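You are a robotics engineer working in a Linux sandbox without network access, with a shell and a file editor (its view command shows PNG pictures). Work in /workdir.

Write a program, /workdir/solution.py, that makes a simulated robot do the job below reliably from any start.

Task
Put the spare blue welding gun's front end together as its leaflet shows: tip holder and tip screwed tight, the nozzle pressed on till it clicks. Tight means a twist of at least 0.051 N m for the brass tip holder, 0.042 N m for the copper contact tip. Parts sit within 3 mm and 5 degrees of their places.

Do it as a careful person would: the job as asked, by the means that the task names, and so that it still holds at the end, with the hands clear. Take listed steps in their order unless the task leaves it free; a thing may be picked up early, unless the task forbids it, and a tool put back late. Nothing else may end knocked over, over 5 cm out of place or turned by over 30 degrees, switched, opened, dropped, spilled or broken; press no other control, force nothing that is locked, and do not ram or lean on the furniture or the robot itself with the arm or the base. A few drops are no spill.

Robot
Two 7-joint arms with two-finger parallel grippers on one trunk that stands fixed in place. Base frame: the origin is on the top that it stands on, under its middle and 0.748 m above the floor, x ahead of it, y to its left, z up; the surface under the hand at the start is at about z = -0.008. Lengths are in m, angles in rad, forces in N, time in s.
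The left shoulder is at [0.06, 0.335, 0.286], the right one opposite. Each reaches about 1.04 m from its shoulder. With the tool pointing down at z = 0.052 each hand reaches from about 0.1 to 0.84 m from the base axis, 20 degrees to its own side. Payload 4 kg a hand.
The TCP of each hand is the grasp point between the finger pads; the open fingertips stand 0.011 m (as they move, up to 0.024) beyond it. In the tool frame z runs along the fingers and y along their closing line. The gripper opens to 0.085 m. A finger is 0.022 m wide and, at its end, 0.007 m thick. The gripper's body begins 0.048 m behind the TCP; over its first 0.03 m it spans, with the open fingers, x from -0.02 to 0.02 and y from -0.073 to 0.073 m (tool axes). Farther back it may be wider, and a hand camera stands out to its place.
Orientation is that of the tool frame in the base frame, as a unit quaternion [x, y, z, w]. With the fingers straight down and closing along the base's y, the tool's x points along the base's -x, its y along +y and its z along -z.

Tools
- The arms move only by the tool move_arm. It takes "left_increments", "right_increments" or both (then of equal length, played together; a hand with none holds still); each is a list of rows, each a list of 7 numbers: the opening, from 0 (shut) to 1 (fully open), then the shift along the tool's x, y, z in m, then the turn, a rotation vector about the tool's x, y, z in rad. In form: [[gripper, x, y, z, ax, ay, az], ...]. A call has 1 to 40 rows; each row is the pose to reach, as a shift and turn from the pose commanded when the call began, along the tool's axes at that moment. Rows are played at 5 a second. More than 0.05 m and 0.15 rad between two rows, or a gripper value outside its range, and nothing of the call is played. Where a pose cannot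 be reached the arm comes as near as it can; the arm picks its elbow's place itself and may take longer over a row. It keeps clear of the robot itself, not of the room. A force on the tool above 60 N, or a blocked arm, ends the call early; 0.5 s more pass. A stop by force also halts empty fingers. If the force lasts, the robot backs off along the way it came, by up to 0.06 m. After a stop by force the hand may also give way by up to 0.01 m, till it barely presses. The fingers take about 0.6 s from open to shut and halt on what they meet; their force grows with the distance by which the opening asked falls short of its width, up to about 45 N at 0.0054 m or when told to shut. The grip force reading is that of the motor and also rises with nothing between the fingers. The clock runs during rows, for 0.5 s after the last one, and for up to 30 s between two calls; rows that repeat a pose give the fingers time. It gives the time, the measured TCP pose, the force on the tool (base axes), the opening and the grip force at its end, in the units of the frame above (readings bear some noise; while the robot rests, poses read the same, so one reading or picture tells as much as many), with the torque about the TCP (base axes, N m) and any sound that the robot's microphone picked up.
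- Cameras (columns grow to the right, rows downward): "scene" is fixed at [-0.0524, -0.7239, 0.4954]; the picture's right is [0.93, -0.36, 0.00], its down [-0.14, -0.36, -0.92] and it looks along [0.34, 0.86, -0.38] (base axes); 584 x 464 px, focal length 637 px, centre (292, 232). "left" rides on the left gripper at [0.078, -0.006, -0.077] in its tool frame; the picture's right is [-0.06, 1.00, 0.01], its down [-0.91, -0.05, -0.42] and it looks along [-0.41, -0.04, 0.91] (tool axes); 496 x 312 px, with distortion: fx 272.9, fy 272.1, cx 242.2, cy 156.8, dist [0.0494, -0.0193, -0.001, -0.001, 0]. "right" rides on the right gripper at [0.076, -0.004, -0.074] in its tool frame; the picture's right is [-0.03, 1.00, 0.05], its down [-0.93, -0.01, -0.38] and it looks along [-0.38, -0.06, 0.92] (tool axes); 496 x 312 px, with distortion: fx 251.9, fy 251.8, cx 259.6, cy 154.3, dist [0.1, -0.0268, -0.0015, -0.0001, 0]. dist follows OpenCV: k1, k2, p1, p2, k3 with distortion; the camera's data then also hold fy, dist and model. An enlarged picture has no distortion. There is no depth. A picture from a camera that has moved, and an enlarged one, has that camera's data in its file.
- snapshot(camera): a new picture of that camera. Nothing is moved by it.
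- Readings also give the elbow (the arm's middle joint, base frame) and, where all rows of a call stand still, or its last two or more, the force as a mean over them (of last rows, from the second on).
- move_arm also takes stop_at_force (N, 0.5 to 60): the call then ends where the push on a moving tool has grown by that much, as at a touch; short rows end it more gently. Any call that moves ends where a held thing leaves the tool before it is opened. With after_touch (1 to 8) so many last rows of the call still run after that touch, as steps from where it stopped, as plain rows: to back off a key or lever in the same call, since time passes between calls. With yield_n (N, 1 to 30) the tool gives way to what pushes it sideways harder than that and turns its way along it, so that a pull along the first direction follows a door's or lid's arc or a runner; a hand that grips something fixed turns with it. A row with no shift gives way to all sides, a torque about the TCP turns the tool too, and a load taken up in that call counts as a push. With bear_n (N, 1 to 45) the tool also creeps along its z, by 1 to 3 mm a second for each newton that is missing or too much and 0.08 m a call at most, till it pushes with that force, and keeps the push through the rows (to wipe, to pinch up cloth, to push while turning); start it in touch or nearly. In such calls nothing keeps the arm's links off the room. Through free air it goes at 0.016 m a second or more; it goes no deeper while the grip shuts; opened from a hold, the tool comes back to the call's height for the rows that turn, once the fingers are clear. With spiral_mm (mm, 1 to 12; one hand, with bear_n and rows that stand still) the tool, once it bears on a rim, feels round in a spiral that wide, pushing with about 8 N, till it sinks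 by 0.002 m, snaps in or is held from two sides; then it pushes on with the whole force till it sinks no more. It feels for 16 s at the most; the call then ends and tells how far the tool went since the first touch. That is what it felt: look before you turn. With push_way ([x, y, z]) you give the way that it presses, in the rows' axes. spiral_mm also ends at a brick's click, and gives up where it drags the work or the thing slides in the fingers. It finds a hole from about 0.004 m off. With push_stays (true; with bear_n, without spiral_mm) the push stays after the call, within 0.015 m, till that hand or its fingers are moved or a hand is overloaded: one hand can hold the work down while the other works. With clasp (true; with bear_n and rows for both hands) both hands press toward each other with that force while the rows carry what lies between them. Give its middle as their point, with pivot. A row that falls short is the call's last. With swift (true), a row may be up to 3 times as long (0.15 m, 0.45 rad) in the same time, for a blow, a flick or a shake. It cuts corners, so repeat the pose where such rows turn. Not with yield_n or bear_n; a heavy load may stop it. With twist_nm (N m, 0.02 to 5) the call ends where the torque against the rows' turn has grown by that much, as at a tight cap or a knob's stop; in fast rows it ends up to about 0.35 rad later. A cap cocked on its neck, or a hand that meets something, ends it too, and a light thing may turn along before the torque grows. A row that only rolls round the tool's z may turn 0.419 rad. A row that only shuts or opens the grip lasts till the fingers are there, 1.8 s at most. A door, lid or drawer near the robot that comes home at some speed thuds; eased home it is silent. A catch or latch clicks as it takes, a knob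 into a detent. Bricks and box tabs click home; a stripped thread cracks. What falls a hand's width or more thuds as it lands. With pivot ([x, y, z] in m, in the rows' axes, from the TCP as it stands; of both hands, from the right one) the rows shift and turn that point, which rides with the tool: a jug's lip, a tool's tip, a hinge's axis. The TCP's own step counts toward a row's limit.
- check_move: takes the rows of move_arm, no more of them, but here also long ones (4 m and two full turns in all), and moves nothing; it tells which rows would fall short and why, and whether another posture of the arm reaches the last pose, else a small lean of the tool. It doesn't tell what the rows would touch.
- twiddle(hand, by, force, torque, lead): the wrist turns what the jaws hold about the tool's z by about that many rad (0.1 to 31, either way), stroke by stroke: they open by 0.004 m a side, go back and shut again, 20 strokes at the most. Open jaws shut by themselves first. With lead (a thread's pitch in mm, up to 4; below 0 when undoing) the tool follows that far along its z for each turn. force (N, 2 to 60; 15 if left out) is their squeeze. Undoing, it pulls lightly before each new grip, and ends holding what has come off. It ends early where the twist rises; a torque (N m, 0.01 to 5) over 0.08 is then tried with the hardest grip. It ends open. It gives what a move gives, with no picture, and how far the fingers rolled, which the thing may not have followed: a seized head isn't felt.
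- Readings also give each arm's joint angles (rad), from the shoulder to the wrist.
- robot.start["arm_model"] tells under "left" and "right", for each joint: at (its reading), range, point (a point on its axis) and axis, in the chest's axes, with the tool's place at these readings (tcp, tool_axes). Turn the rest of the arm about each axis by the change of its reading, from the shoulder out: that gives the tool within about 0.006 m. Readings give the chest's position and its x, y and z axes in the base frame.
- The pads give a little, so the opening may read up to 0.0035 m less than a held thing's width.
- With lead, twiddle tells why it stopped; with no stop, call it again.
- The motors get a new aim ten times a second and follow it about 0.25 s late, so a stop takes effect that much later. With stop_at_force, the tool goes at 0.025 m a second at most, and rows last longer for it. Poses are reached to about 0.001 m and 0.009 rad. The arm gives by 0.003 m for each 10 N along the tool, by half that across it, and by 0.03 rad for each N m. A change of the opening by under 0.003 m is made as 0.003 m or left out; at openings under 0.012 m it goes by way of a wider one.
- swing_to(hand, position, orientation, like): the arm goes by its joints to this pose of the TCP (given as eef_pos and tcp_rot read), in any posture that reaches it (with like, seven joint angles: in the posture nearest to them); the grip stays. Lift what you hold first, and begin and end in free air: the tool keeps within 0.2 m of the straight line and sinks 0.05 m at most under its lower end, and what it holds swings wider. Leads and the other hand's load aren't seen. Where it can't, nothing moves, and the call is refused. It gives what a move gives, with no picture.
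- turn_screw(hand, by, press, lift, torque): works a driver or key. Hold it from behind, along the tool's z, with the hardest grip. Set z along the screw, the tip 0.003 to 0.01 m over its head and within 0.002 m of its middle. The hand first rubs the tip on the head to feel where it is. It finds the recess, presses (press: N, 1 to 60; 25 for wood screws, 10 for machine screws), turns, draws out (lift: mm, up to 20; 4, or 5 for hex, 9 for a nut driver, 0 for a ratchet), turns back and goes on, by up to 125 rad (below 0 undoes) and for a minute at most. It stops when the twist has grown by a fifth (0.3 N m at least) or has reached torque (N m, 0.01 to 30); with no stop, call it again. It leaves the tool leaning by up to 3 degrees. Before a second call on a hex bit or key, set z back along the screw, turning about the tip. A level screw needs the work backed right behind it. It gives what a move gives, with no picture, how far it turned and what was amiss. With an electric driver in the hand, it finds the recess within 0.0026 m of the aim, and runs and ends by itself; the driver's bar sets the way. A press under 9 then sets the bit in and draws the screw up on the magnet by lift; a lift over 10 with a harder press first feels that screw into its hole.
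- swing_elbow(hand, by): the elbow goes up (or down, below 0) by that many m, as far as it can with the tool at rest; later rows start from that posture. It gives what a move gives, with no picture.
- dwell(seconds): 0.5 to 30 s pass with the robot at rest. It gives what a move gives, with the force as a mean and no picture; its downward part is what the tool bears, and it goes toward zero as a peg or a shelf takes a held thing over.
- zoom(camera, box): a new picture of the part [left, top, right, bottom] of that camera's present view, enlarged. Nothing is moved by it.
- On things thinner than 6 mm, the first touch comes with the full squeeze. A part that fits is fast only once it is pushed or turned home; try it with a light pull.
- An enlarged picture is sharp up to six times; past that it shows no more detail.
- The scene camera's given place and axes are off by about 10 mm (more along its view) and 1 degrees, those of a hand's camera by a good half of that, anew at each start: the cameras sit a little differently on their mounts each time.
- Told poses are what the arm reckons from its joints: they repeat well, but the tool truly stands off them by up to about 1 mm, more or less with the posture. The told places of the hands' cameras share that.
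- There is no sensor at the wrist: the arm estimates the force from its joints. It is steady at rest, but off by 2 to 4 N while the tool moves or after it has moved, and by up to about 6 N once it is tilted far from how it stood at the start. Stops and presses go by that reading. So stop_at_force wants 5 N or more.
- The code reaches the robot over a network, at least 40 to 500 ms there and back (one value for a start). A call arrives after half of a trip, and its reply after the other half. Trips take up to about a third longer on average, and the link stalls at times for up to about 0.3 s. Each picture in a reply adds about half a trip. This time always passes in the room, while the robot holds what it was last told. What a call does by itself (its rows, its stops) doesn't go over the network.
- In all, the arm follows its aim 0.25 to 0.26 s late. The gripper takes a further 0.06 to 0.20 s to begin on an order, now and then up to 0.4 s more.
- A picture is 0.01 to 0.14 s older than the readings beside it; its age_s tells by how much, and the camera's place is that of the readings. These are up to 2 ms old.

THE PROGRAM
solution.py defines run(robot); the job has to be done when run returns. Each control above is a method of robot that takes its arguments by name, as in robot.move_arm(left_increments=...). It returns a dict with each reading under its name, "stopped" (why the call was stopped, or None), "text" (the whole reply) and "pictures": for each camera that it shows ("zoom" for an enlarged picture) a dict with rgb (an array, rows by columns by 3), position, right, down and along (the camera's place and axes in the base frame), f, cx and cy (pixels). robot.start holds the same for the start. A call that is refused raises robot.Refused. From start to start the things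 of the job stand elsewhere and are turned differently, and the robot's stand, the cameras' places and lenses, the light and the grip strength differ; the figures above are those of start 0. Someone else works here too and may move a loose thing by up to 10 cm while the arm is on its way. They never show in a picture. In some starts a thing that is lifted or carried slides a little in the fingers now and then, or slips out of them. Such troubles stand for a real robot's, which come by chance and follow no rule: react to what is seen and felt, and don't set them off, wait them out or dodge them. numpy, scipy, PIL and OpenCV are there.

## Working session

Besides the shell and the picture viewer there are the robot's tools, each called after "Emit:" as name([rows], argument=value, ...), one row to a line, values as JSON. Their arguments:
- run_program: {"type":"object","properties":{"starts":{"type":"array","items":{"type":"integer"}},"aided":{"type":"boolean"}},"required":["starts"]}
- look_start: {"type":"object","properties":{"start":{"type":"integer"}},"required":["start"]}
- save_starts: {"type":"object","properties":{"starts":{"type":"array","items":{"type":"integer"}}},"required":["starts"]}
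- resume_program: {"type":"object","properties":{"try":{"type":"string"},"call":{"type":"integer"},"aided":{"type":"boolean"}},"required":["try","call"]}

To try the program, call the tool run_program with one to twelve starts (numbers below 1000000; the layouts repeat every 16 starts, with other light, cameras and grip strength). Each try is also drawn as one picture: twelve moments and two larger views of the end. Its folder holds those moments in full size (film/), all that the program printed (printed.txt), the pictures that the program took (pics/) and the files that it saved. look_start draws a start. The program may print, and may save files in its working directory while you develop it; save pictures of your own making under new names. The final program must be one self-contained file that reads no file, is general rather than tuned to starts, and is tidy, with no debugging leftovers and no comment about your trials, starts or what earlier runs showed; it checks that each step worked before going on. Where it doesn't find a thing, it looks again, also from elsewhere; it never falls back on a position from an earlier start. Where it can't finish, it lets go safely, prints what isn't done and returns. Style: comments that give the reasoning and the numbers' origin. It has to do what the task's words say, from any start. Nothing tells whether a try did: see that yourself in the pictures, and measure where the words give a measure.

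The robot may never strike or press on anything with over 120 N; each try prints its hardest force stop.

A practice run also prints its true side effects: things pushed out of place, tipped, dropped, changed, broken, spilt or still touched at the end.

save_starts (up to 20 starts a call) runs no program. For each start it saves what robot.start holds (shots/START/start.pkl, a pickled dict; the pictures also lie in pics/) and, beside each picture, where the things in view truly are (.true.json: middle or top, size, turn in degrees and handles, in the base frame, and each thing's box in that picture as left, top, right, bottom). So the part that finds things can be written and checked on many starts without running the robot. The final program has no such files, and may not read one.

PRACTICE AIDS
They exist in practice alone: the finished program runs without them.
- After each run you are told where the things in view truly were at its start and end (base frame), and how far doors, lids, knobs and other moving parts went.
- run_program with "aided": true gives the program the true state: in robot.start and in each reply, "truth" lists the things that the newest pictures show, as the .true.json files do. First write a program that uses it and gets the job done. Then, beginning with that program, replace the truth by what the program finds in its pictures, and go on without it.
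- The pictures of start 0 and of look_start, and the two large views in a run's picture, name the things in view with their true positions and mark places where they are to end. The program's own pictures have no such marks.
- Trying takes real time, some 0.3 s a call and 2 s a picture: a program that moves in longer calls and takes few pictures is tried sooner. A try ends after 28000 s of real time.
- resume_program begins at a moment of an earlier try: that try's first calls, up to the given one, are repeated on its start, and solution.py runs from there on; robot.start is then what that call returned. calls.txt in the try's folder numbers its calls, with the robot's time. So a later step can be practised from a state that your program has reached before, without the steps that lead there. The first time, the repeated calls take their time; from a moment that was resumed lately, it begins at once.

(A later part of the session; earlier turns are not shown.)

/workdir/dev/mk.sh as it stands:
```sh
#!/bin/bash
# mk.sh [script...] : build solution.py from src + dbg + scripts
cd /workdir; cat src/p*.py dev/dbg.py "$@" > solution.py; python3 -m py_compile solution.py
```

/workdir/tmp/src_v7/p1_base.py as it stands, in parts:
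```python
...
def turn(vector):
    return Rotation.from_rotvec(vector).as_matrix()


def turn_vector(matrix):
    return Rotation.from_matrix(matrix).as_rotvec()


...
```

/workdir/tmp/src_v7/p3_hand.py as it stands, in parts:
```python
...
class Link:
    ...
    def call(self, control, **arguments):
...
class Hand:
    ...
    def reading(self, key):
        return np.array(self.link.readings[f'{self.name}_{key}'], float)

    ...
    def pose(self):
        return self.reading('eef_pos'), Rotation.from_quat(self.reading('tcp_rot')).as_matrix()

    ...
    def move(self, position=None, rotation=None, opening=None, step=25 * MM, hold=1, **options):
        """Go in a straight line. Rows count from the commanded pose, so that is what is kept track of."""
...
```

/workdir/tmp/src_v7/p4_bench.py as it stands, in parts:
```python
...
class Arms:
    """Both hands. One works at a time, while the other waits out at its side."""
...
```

Emit:
resume_program(try="runs/035_start100", call=401, aided=true)

```text
start 100: the program ran to its end; ended at 1034 s after 46 calls; force stops 0; side effects: the hand isn't clear of mt holder; picture: runs/037_start100/film.png
truly, at the start (base frame, m): black heat shield middle [0.121, -0.01, 0.005], turned -160.0 degrees; red insulator middle [0.141, 0.055, 0.004], turned -94.0 degrees; nozzle spring middle [0.346, 0.014, 0.018], turned -98.0 degrees; white gas diffuser middle [0.1, -0.089, 0.008], turned 90.0 degrees; brass tip holder middle [0.293, -0.031, 0.019], turned 89.0 degrees; copper contact tip middle [0.327, -0.086, 0.02], turned -65.0 degrees; gas nozzle middle [0.36, -0.043, 0.051], turned 122.0 degrees; welding gun leaflet middle [0.543, -0.005, 0.138], turned -93.0 degrees; black leg insert middle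 [0.338, -0.168, 0.007], turned -103.0 degrees; black leg insert middle [0.375, -0.277, 0.007], turned -71.0 degrees; gun parts board middle [0.306, -0.041, 0.013], turned -65.0 degrees; hand guard middle [0.262, 0.31, 0.003], turned -93.0 degrees; dumbbell grip middle [0.314, 0.458, 0.052], turned -99.0 degrees; black leg insert middle [0.386, -0.346, 0.007], turned -66.0 degrees; hand guard middle [0.308, 0.376, 0.003], turned -128.0 degrees; long steel rib middle [0.247, -0.318, 0.026], turned -89.0 degrees
truly, at the end (base frame, m): black heat shield middle [0.232, 0.058, 0.118], turned -84.0 degrees; red insulator middle [0.232, 0.058, 0.131], turned 169.0 degrees; nozzle spring middle [0.232, 0.058, 0.143], turned -10.0 degrees; white gas diffuser middle [0.232, 0.058, 0.165], turned 139.0 degrees; brass tip holder middle [0.232, 0.058, 0.165], turned -172.0 degrees; copper contact tip middle [0.232, 0.058, 0.187], turned 119.0 degrees; gas nozzle middle [0.36, -0.043, 0.051], turned 122.0 degrees; gun parts board middle [0.306, -0.041, 0.013], turned -65.0 degrees; thick brass washer middle [0.193, 0.274, 0.002], turned -93.0 degrees; black leg insert middle [0.338, -0.168, 0.007], turned -103.0 degrees; hand guard middle [0.262, 0.31, 0.003], turned -93.0 degrees; welding gun leaflet middle [0.543, -0.005, 0.138], turned -93.0 degrees; timing sprocket middle [0.158, 0.352, 0.01], turned -102.0 degrees; hand guard middle [0.308, 0.376, 0.003], turned -128.0 degrees; black leg insert middle [0.375, -0.277, 0.007], turned -71.0 degrees; long steel rib middle [0.247, -0.318, 0.026], turned -89.0 degrees
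time: 960.9 | left_eef_pos: [0.231, 0.6738, 0.4196] | left_tcp_rot: [0.853, 0.521, 0.001, -0.002] | left_force: [1.9, 1.0, 1.9] | left_mean force: [1.98, 1.07, 1.84] | left_moment: [0.02, 0.06, 0.17] | left_width: 0.0505 | left_gripper_force: 0.1 | left_joint angles: [-1.075, 0.166, 0.045, 1.314, -0.007, 1.66, 0.024] | left_elbow: [0.088, 0.394, 0.701] | right_eef_pos: [0.2319, 0.0581, 0.2062] | right_tcp_rot: [0.904, 
[('open', 0.05, 0.05), ('shut', 9.6, 0.04), (0.005, 0.04), (0.01, 0.03), (0.02, 0.03), (0.03, -0.01), (0.04, -0.06), (0.05, -0.05), (0.06, -0.03), (0.08, -0.14), (0.1, -0.07), (0.12, -0.08), (0.15, -0.05), (0.18, 0.01), (0.21, 0.1), (0.25, 0.12), (0.3, -0.03), (0.35, -0.05), (0.4, 0.07), (0.5, 0.06), (0.7, 0.05), ('open', 0.04)]
```

```bash
cd /workdir && cat > tmp/s3.py <<'EOF'
class R0:
    def __init__(s,r): s.r=r; s.start=dict(r.start); s.Refused=r.Refused
    def __getattr__(s,k): return getattr(s.r,k)
def run(robot):
    robot=R0(robot); robot.start.setdefault('pictures',{})
    A=Arms(robot); h=A.hands[1]; tip=h.pose[0][2]>.2; name='contact tip' if tip else 'tip holder'; lead=1.0 if tip else 1.25
    def yaw():
        T=robot.snapshot(camera='right')['truth']; return [{k:v for k,v in t.items() if k not in('box','size','name')} for t in T if name in t['name']]
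    print('left by the program',yaw())
    p,R=h.pose
    h.move(opening=0,hold=6); h.move(p,R@turn([0,0,-.8]),hold=2); h.move(opening=.02,hold=6); h.move(p,R); print('undone',yaw())
    for t in (.015,.03,.045,.06,.075,.085,.11,.15,.2):
        r=A.link.call('twiddle',hand='right',by=6,lead=lead,torque=t); print(t,r.get('fingers rolled'),r.get('strokes'),(r['stopped'] or '')[:60],r.get('heard'),yaw())
EOF
dev/mk.sh tmp/s3.py
```

```text
(no output)
```

Emit:
resume_program(try="runs/035_start100", call=298, aided=true)

```text
start 100: the program ran to its end; ended at 811 s after 26 calls; force stops 0; side effects: the hand isn't clear of mt holder; picture: runs/038_start100/film.png
truly, at the start (base frame, m): black heat shield middle [0.121, -0.01, 0.005], turned -160.0 degrees; red insulator middle [0.141, 0.055, 0.004], turned -94.0 degrees; nozzle spring middle [0.346, 0.014, 0.018], turned -98.0 degrees; white gas diffuser middle [0.1, -0.089, 0.008], turned 90.0 degrees; brass tip holder middle [0.293, -0.031, 0.019], turned 89.0 degrees; copper contact tip middle [0.327, -0.086, 0.02], turned -65.0 degrees; gas nozzle middle [0.36, -0.043, 0.051], turned 122.0 degrees; welding gun leaflet middle [0.543, -0.005, 0.138], turned -93.0 degrees; black leg insert middle [0.338, -0.168, 0.007], turned -103.0 degrees; black leg insert middle [0.375, -0.277, 0.007], turned -71.0 degrees; gun parts board middle [0.306, -0.041, 0.013], turned -65.0 degrees; hand guard middle [0.262, 0.31, 0.003], turned -93.0 degrees; dumbbell grip middle [0.314, 0.458, 0.052], turned -99.0 degrees; black leg insert middle [0.386, -0.346, 0.007], turned -66.0 degrees; hand guard middle [0.308, 0.376, 0.003], turned -128.0 degrees; long steel rib middle [0.247, -0.318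, 0.026], turned -89.0 degrees
truly, at the end (base frame, m): black heat shield middle [0.232, 0.058, 0.118], turned -84.0 degrees; red insulator middle [0.232, 0.058, 0.131], turned 169.0 degrees; nozzle spring middle [0.232, 0.058, 0.143], turned -10.0 degrees; white gas diffuser middle [0.1, -0.089, 0.008], turned 90.0 degrees; brass tip holder middle [0.232, 0.058, 0.164], turned 147.0 degrees; copper contact tip middle [0.327, -0.086, 0.02], turned -65.0 degrees; gas nozzle middle [0.36, -0.043, 0.051], turned 122.0 degrees; gun parts board middle [0.306, -0.041, 0.013], turned -65.0 degrees; thick brass washer middle [0.193, 0.274, 0.002], turned -93.0 degrees; black leg insert middle [0.338, -0.168, 0.007], turned -103.0 degrees; hand guard middle [0.262, 0.31, 0.003], turned -93.0 degrees; welding gun leaflet middle [0.543, -0.005, 0.138], turned -93.0 degrees; timing sprocket middle [0.158, 0.352, 0.01], turned -102.0 degrees; hand guard middle [0.308, 0.376, 0.003], turned -128.0 degrees; long steel rib middle [0.247, -0.318, 0.026], turned -89.0 degrees; long steel rib middle [0.215, -0.319, 0.026], turned -89.0 degrees
left by the program [{'centre': [0.232, 0.058, 0.164], 'yaw': 148.0, 'tilt': 0, 'foot_top_z': [0.151, 0.178]}]
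undone [{'centre': [0.232, 0.058, 0.165], 'yaw': -166.0, 'tilt': 0, 'foot_top_z': [0.151, 0.178]}]
0.015 0.506 2 the twist at the wrist rose to the torque asked for None [{'centre': [0.232, 0.058, 0.164], 'yaw': 158.0, 'tilt': 0, 'foot_top_z': [0.151, 0.178]}]
0.03 0.209 2 the twist at the wrist rose to the torque asked for None [{'centre': [0.232, 0.058, 0.164], 'yaw': 151.0, 'tilt': 0, 'foot_top_z': [0.151, 0.178]}]
0.045 0.035 2 the twist at the wrist rose to the torque asked for None [{'centre': [0.232, 0.058, 0.164], 'yaw': 148.0, 'tilt': 0, 'foot_top_z': [0.151, 0.178]}]
0.06 0.035 2 the twist at the wrist rose to the torque asked for None [{'centre': [0.232, 0.058, 0.164], 'yaw': 148.0, 'tilt': 0, 'foot_top_z': [0.151, 0.178]}]
0.075 0.035 2 the twist at the wrist rose to the torque asked for None [{'centre': [0.232, 0.058, 0.164], 'yaw': 149.0, 'tilt': 0, 'foot_top_z': [0.151, 0.178]}]
0.085 0.035 2 the twist at the wrist rose to the torque asked for None [{'centre': [0.232, 0.058, 0.164], 'yaw': 149.0, 'tilt': 0, 'foot_top_z': [0.151, 0.178]}]
0.11 0.349 2 the twist at the wrist rose to the torque asked for None [{'centre': [0.232, 0.058, 0.164], 'yaw': 148.0, 'tilt': 0, 'foot_top_z': [0.151, 0.178]}]
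0.15 0.157 2 the twist at the wrist rose to the torque asked for None [{'centre': [0.232, 0.058, 0.164], 'yaw': 149.0, 'tilt': 0, 'foot_top_z': [0.151, 0.178]}]
0.2 6.004 3  None [{'centre': [0.232, 0.058, 0.164], 'yaw': 147.0, 'tilt': 0, 'foot_top_z': [0.151, 0.178]}]
```

Emit:
resume_program(try="runs/035_start100", call=401, aided=true)

```text
start 100: the program ran to its end; ended at 1165 s after 26 calls; force stops 0; side effects: the hand isn't clear of mt holder; picture: runs/039_start100/film.png
truly, at the start (base frame, m): black heat shield middle [0.121, -0.01, 0.005], turned -160.0 degrees; red insulator middle [0.141, 0.055, 0.004], turned -94.0 degrees; nozzle spring middle [0.346, 0.014, 0.018], turned -98.0 degrees; white gas diffuser middle [0.1, -0.089, 0.008], turned 90.0 degrees; brass tip holder middle [0.293, -0.031, 0.019], turned 89.0 degrees; copper contact tip middle [0.327, -0.086, 0.02], turned -65.0 degrees; gas nozzle middle [0.36, -0.043, 0.051], turned 122.0 degrees; welding gun leaflet middle [0.543, -0.005, 0.138], turned -93.0 degrees; black leg insert middle [0.338, -0.168, 0.007], turned -103.0 degrees; black leg insert middle [0.375, -0.277, 0.007], turned -71.0 degrees; gun parts board middle [0.306, -0.041, 0.013], turned -65.0 degrees; hand guard middle [0.262, 0.31, 0.003], turned -93.0 degrees; dumbbell grip middle [0.314, 0.458, 0.052], turned -99.0 degrees; black leg insert middle [0.386, -0.346, 0.007], turned -66.0 degrees; hand guard middle [0.308, 0.376, 0.003], turned -128.0 degrees; long steel rib middle [0.247, -0.318, 0.026], turned -89.0 degrees
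truly, at the end (base frame, m): black heat shield middle [0.232, 0.058, 0.118], turned -84.0 degrees; red insulator middle [0.232, 0.058, 0.131], turned 169.0 degrees; nozzle spring middle [0.232, 0.058, 0.143], turned -10.0 degrees; white gas diffuser middle [0.232, 0.059, 0.164], turned 98.0 degrees; brass tip holder middle [0.232, 0.058, 0.164], turned 147.0 degrees; copper contact tip middle [0.232, 0.058, 0.187], turned 77.0 degrees; gun parts board middle [0.306, -0.041, 0.013], turned -65.0 degrees; thick brass washer middle [0.193, 0.274, 0.002], turned -93.0 degrees; black leg insert middle [0.338, -0.168, 0.007], turned -103.0 degrees; hand guard middle [0.262, 0.31, 0.003], turned -93.0 degrees; welding gun leaflet middle [0.543, -0.005, 0.138], turned -93.0 degrees; timing sprocket middle [0.158, 0.352, 0.01], turned -102.0 degrees; hand guard middle [0.308, 0.376, 0.003], turned -128.0 degrees; black leg insert middle [0.375, -0.277, 0.007], turned -71.0 degrees; long steel rib middle [0.247, -0.318, 0.026], turned -89.0 degrees; long steel rib middle [0.215, -0.319, 0.026], turned -89.0 degrees
left by the program [{'centre': [0.232, 0.058, 0.187], 'yaw': 79.0, 'tilt': 0, 'foot_top_z': [0.171, 0.202]}]
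undone [{'centre': [0.232, 0.058, 0.187], 'yaw': 125.0, 'tilt': 0, 'foot_top_z': [0.172, 0.202]}]
0.015 0.209 2 the twist at the wrist rose to the torque asked for None [{'centre': [0.232, 0.058, 0.187], 'yaw': 98.0, 'tilt': 0, 'foot_top_z': [0.171, 0.202]}]
0.03 0.035 2 the twist at the wrist rose to the torque asked for None [{'centre': [0.232, 0.058, 0.187], 'yaw': 88.0, 'tilt': 0, 'foot_top_z': [0.171, 0.202]}]
0.045 0.035 2 the twist at the wrist rose to the torque asked for None [{'centre': [0.232, 0.058, 0.187], 'yaw': 81.0, 'tilt': 0, 'foot_top_z': [0.171, 0.202]}]
0.06 0.157 2 the twist at the wrist rose to the torque asked for None [{'centre': [0.232, 0.058, 0.187], 'yaw': 80.0, 'tilt': 0, 'foot_top_z': [0.171, 0.202]}]
0.075 0.035 2 the twist at the wrist rose to the torque asked for None [{'centre': [0.232, 0.058, 0.187], 'yaw': 78.0, 'tilt': 0, 'foot_top_z': [0.171, 0.202]}]
0.085 0.157 2 the twist at the wrist rose to the torque asked for None [{'centre': [0.232, 0.058, 0.187], 'yaw': 80.0, 'tilt': 0, 'foot_top_z': [0.171, 0.202]}]
0.11 4.067 4 the twist at the wrist rose to the torque asked for None [{'centre': [0.232, 0.058, 0.187], 'yaw': 78.0, 'tilt': 0, 'foot_top_z': [0.171, 0.202]}]
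0.15 6.004 4  None [{'centre': [0.232, 0.058, 0.187], 'yaw': 77.0, 'tilt': 0, 'foot_top_z': [0.171, 0.202]}]
0.2 6.004 6  None [{'centre': [0.232, 0.058, 0.187], 'yaw': 77.0, 'tilt': 0, 'foot_top_z': [0.171, 0.202]}]
```

```bash
cd /workdir; cat > tmp/s3.py <<'EOF'
class R0:
    def __init__(s,r): s.r=r; s.start=dict(r.start); s.Refused=r.Refused
    def __getattr__(s,k): return getattr(s.r,k)
def run(robot):
    robot=R0(robot); robot.start.setdefault('pictures',{})
    A=Arms(robot); h=A.hands[1]; tip=h.pose[0][2]>.2; name='contact tip' if tip else 'tip holder'
    def yaw():
        T=robot.snapshot(camera='right')['truth']; return [t['yaw'] for t in T if name in t['name']]
    p,R=h.pose
    def mz():
        m=[]
        for _ in range(3): A.link.call('dwell',seconds=.5); m.append(h.reading('moment')[2])
        return '%d:%d'%(round(-turn_vector(R.T@h.pose[1])[2]*1e3),round(np.mean(m)*1e3))
    for grip in (.02,.02,0):
        h.move(p,R@turn([0,0,.1]),hold=2); h.move(p,R,hold=2); a=mz()
        h.move(opening=grip,hold=6); out=[a,mz(),str(yaw())]
        for a in np.arange(1,17)*.005:
            h.move(p,R@turn([0,0,-a]),hold=2); out.append(mz())
        h.move(opening=.02,hold=6); out.append('open '+mz())
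        print(grip,' '.join(out),yaw())
EOF
dev/mk.sh tmp/s3.py
```

```text
(no output)
```

Emit:
resume_program(try="runs/035_start100", call=298, aided=true)

```text
start 100: the program ran to its end; ended at 975 s after 239 calls; force stops 0; side effects: the hand isn't clear of mt holder; picture: runs/040_start100/film.png
truly, at the start (base frame, m): black heat shield middle [0.121, -0.01, 0.005], turned -160.0 degrees; red insulator middle [0.141, 0.055, 0.004], turned -94.0 degrees; nozzle spring middle [0.346, 0.014, 0.018], turned -98.0 degrees; white gas diffuser middle [0.1, -0.089, 0.008], turned 90.0 degrees; brass tip holder middle [0.293, -0.031, 0.019], turned 89.0 degrees; copper contact tip middle [0.327, -0.086, 0.02], turned -65.0 degrees; gas nozzle middle [0.36, -0.043, 0.051], turned 122.0 degrees; welding gun leaflet middle [0.543, -0.005, 0.138], turned -93.0 degrees; black leg insert middle [0.338, -0.168, 0.007], turned -103.0 degrees; black leg insert middle [0.375, -0.277, 0.007], turned -71.0 degrees; gun parts board middle [0.306, -0.041, 0.013], turned -65.0 degrees; hand guard middle [0.262, 0.31, 0.003], turned -93.0 degrees; dumbbell grip middle [0.314, 0.458, 0.052], turned -99.0 degrees; black leg insert middle [0.386, -0.346, 0.007], turned -66.0 degrees; hand guard middle [0.308, 0.376, 0.003], turned -128.0 degrees; long steel rib middle [0.247, -0.318, 0.026], turned -89.0 degrees
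truly, at the end (base frame, m): black heat shield middle [0.232, 0.058, 0.118], turned -84.0 degrees; red insulator middle [0.232, 0.058, 0.131], turned 169.0 degrees; nozzle spring middle [0.232, 0.058, 0.143], turned -10.0 degrees; white gas diffuser middle [0.1, -0.089, 0.008], turned 90.0 degrees; brass tip holder middle [0.232, 0.058, 0.164], turned 152.0 degrees; copper contact tip middle [0.327, -0.086, 0.02], turned -65.0 degrees; gas nozzle middle [0.36, -0.043, 0.051], turned 122.0 degrees; gun parts board middle [0.306, -0.041, 0.013], turned -65.0 degrees; thick brass washer middle [0.193, 0.274, 0.002], turned -93.0 degrees; black leg insert middle [0.338, -0.168, 0.007], turned -103.0 degrees; hand guard middle [0.262, 0.31, 0.003], turned -93.0 degrees; welding gun leaflet middle [0.543, -0.005, 0.138], turned -93.0 degrees; timing sprocket middle [0.158, 0.352, 0.01], turned -102.0 degrees; hand guard middle [0.308, 0.376, 0.003], turned -128.0 degrees; black leg insert middle [0.375, -0.277, 0.007], turned -71.0 degrees; long steel rib middle [0.247, -0.318, 0.026], turned -89.0 degrees
0.02 2:20 2:20 [148.0] 2:20 12:30 20:13 20:10 28:20 28:10 38:-40 46:-43 46:-53 52:-13 54:-17 64:-37 64:-37 72:-77 80:-100 80:-100 open 78:-103 [148.0]
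0.02 2:-50 2:-67 [148.0] 2:-70 12:37 20:3 20:-3 28:97 28:90 38:77 46:-27 46:-23 54:7 54:0 64:3 64:3 72:7 80:0 80:3 open 80:7 [148.0]
0 4:30 4:3 [148.0] 4:7 12:33 20:100 20:107 28:47 36:20 36:17 44:10 44:13 52:37 60:17 60:17 68:3 68:10 78:-17 84:-27 open 84:-10 [152.0]
```

```bash
cd /workdir && ls && wc -l src/* && cat dev/mk.sh dev/chk.sh dev/lg.sh
```

```text
__pycache__
dev
pics
runs
shots
solution.py
src
start0
tmp
   386 src/p1_base.py
    81 src/p2_kit.py
   263 src/p3_hand.py
   345 src/p4_bench.py
   111 src/p5_gun.py
   237 src/p6_survey.py
   210 src/p7_grasp.py
   330 src/p8_job.py
  1963 total
#!/bin/bash
# mk.sh [script...] : build solution.py from src + dbg + scripts
cd /workdir; cat src/p*.py dev/dbg.py "$@" > solution.py; python3 -m py_compile solution.py
#!/bin/bash
# chk.sh RUN : leaning, drift, tight routes, stops
cd /workdir
for f in runs/$1_*/log.txt; do grep -m1 -H "leant\|hardest press" $f | cut -c6-230; grep -H "TIGHT ROUTE\|REFUSED\|out of reach" $f | cut -c6-200; 
grep "DRIFT" $f | python3 -c "
import sys,re
L=[(float(re.search(r'DRIFT.: \(([\d.]+), ([\d.]+)',l).group(2)),float(re.search(r'DRIFT.: \(([\d.]+)',l).group(1)),l) for l in sys.stdin if re.search(r'DRIFT.: \(([\d.]+), ([\d.]+)',l)]
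if L: print('$f'[5:17],'drifts',len(L),'max',max(x[1] for x in L),'lowest elbow',min(L)[0],' '.join(max(L,key=lambda x:x[1])[2].split()[:5]))"
done
#!/bin/bash
# lg.sh RUN [from to] : condensed log
grep -v "zoom\|views_round\|look_down\|travel<\|calibrate" /workdir/runs/$1*/log.txt -h | sed "s/{'stop_at_force': 10.0}/G/; s/move_ //; s/<fit//; s/<put_on_neck//; s/<drive_home//" | cut -c1-${W:-200} | sed -n "${2:-1},${3:-999}p"
```

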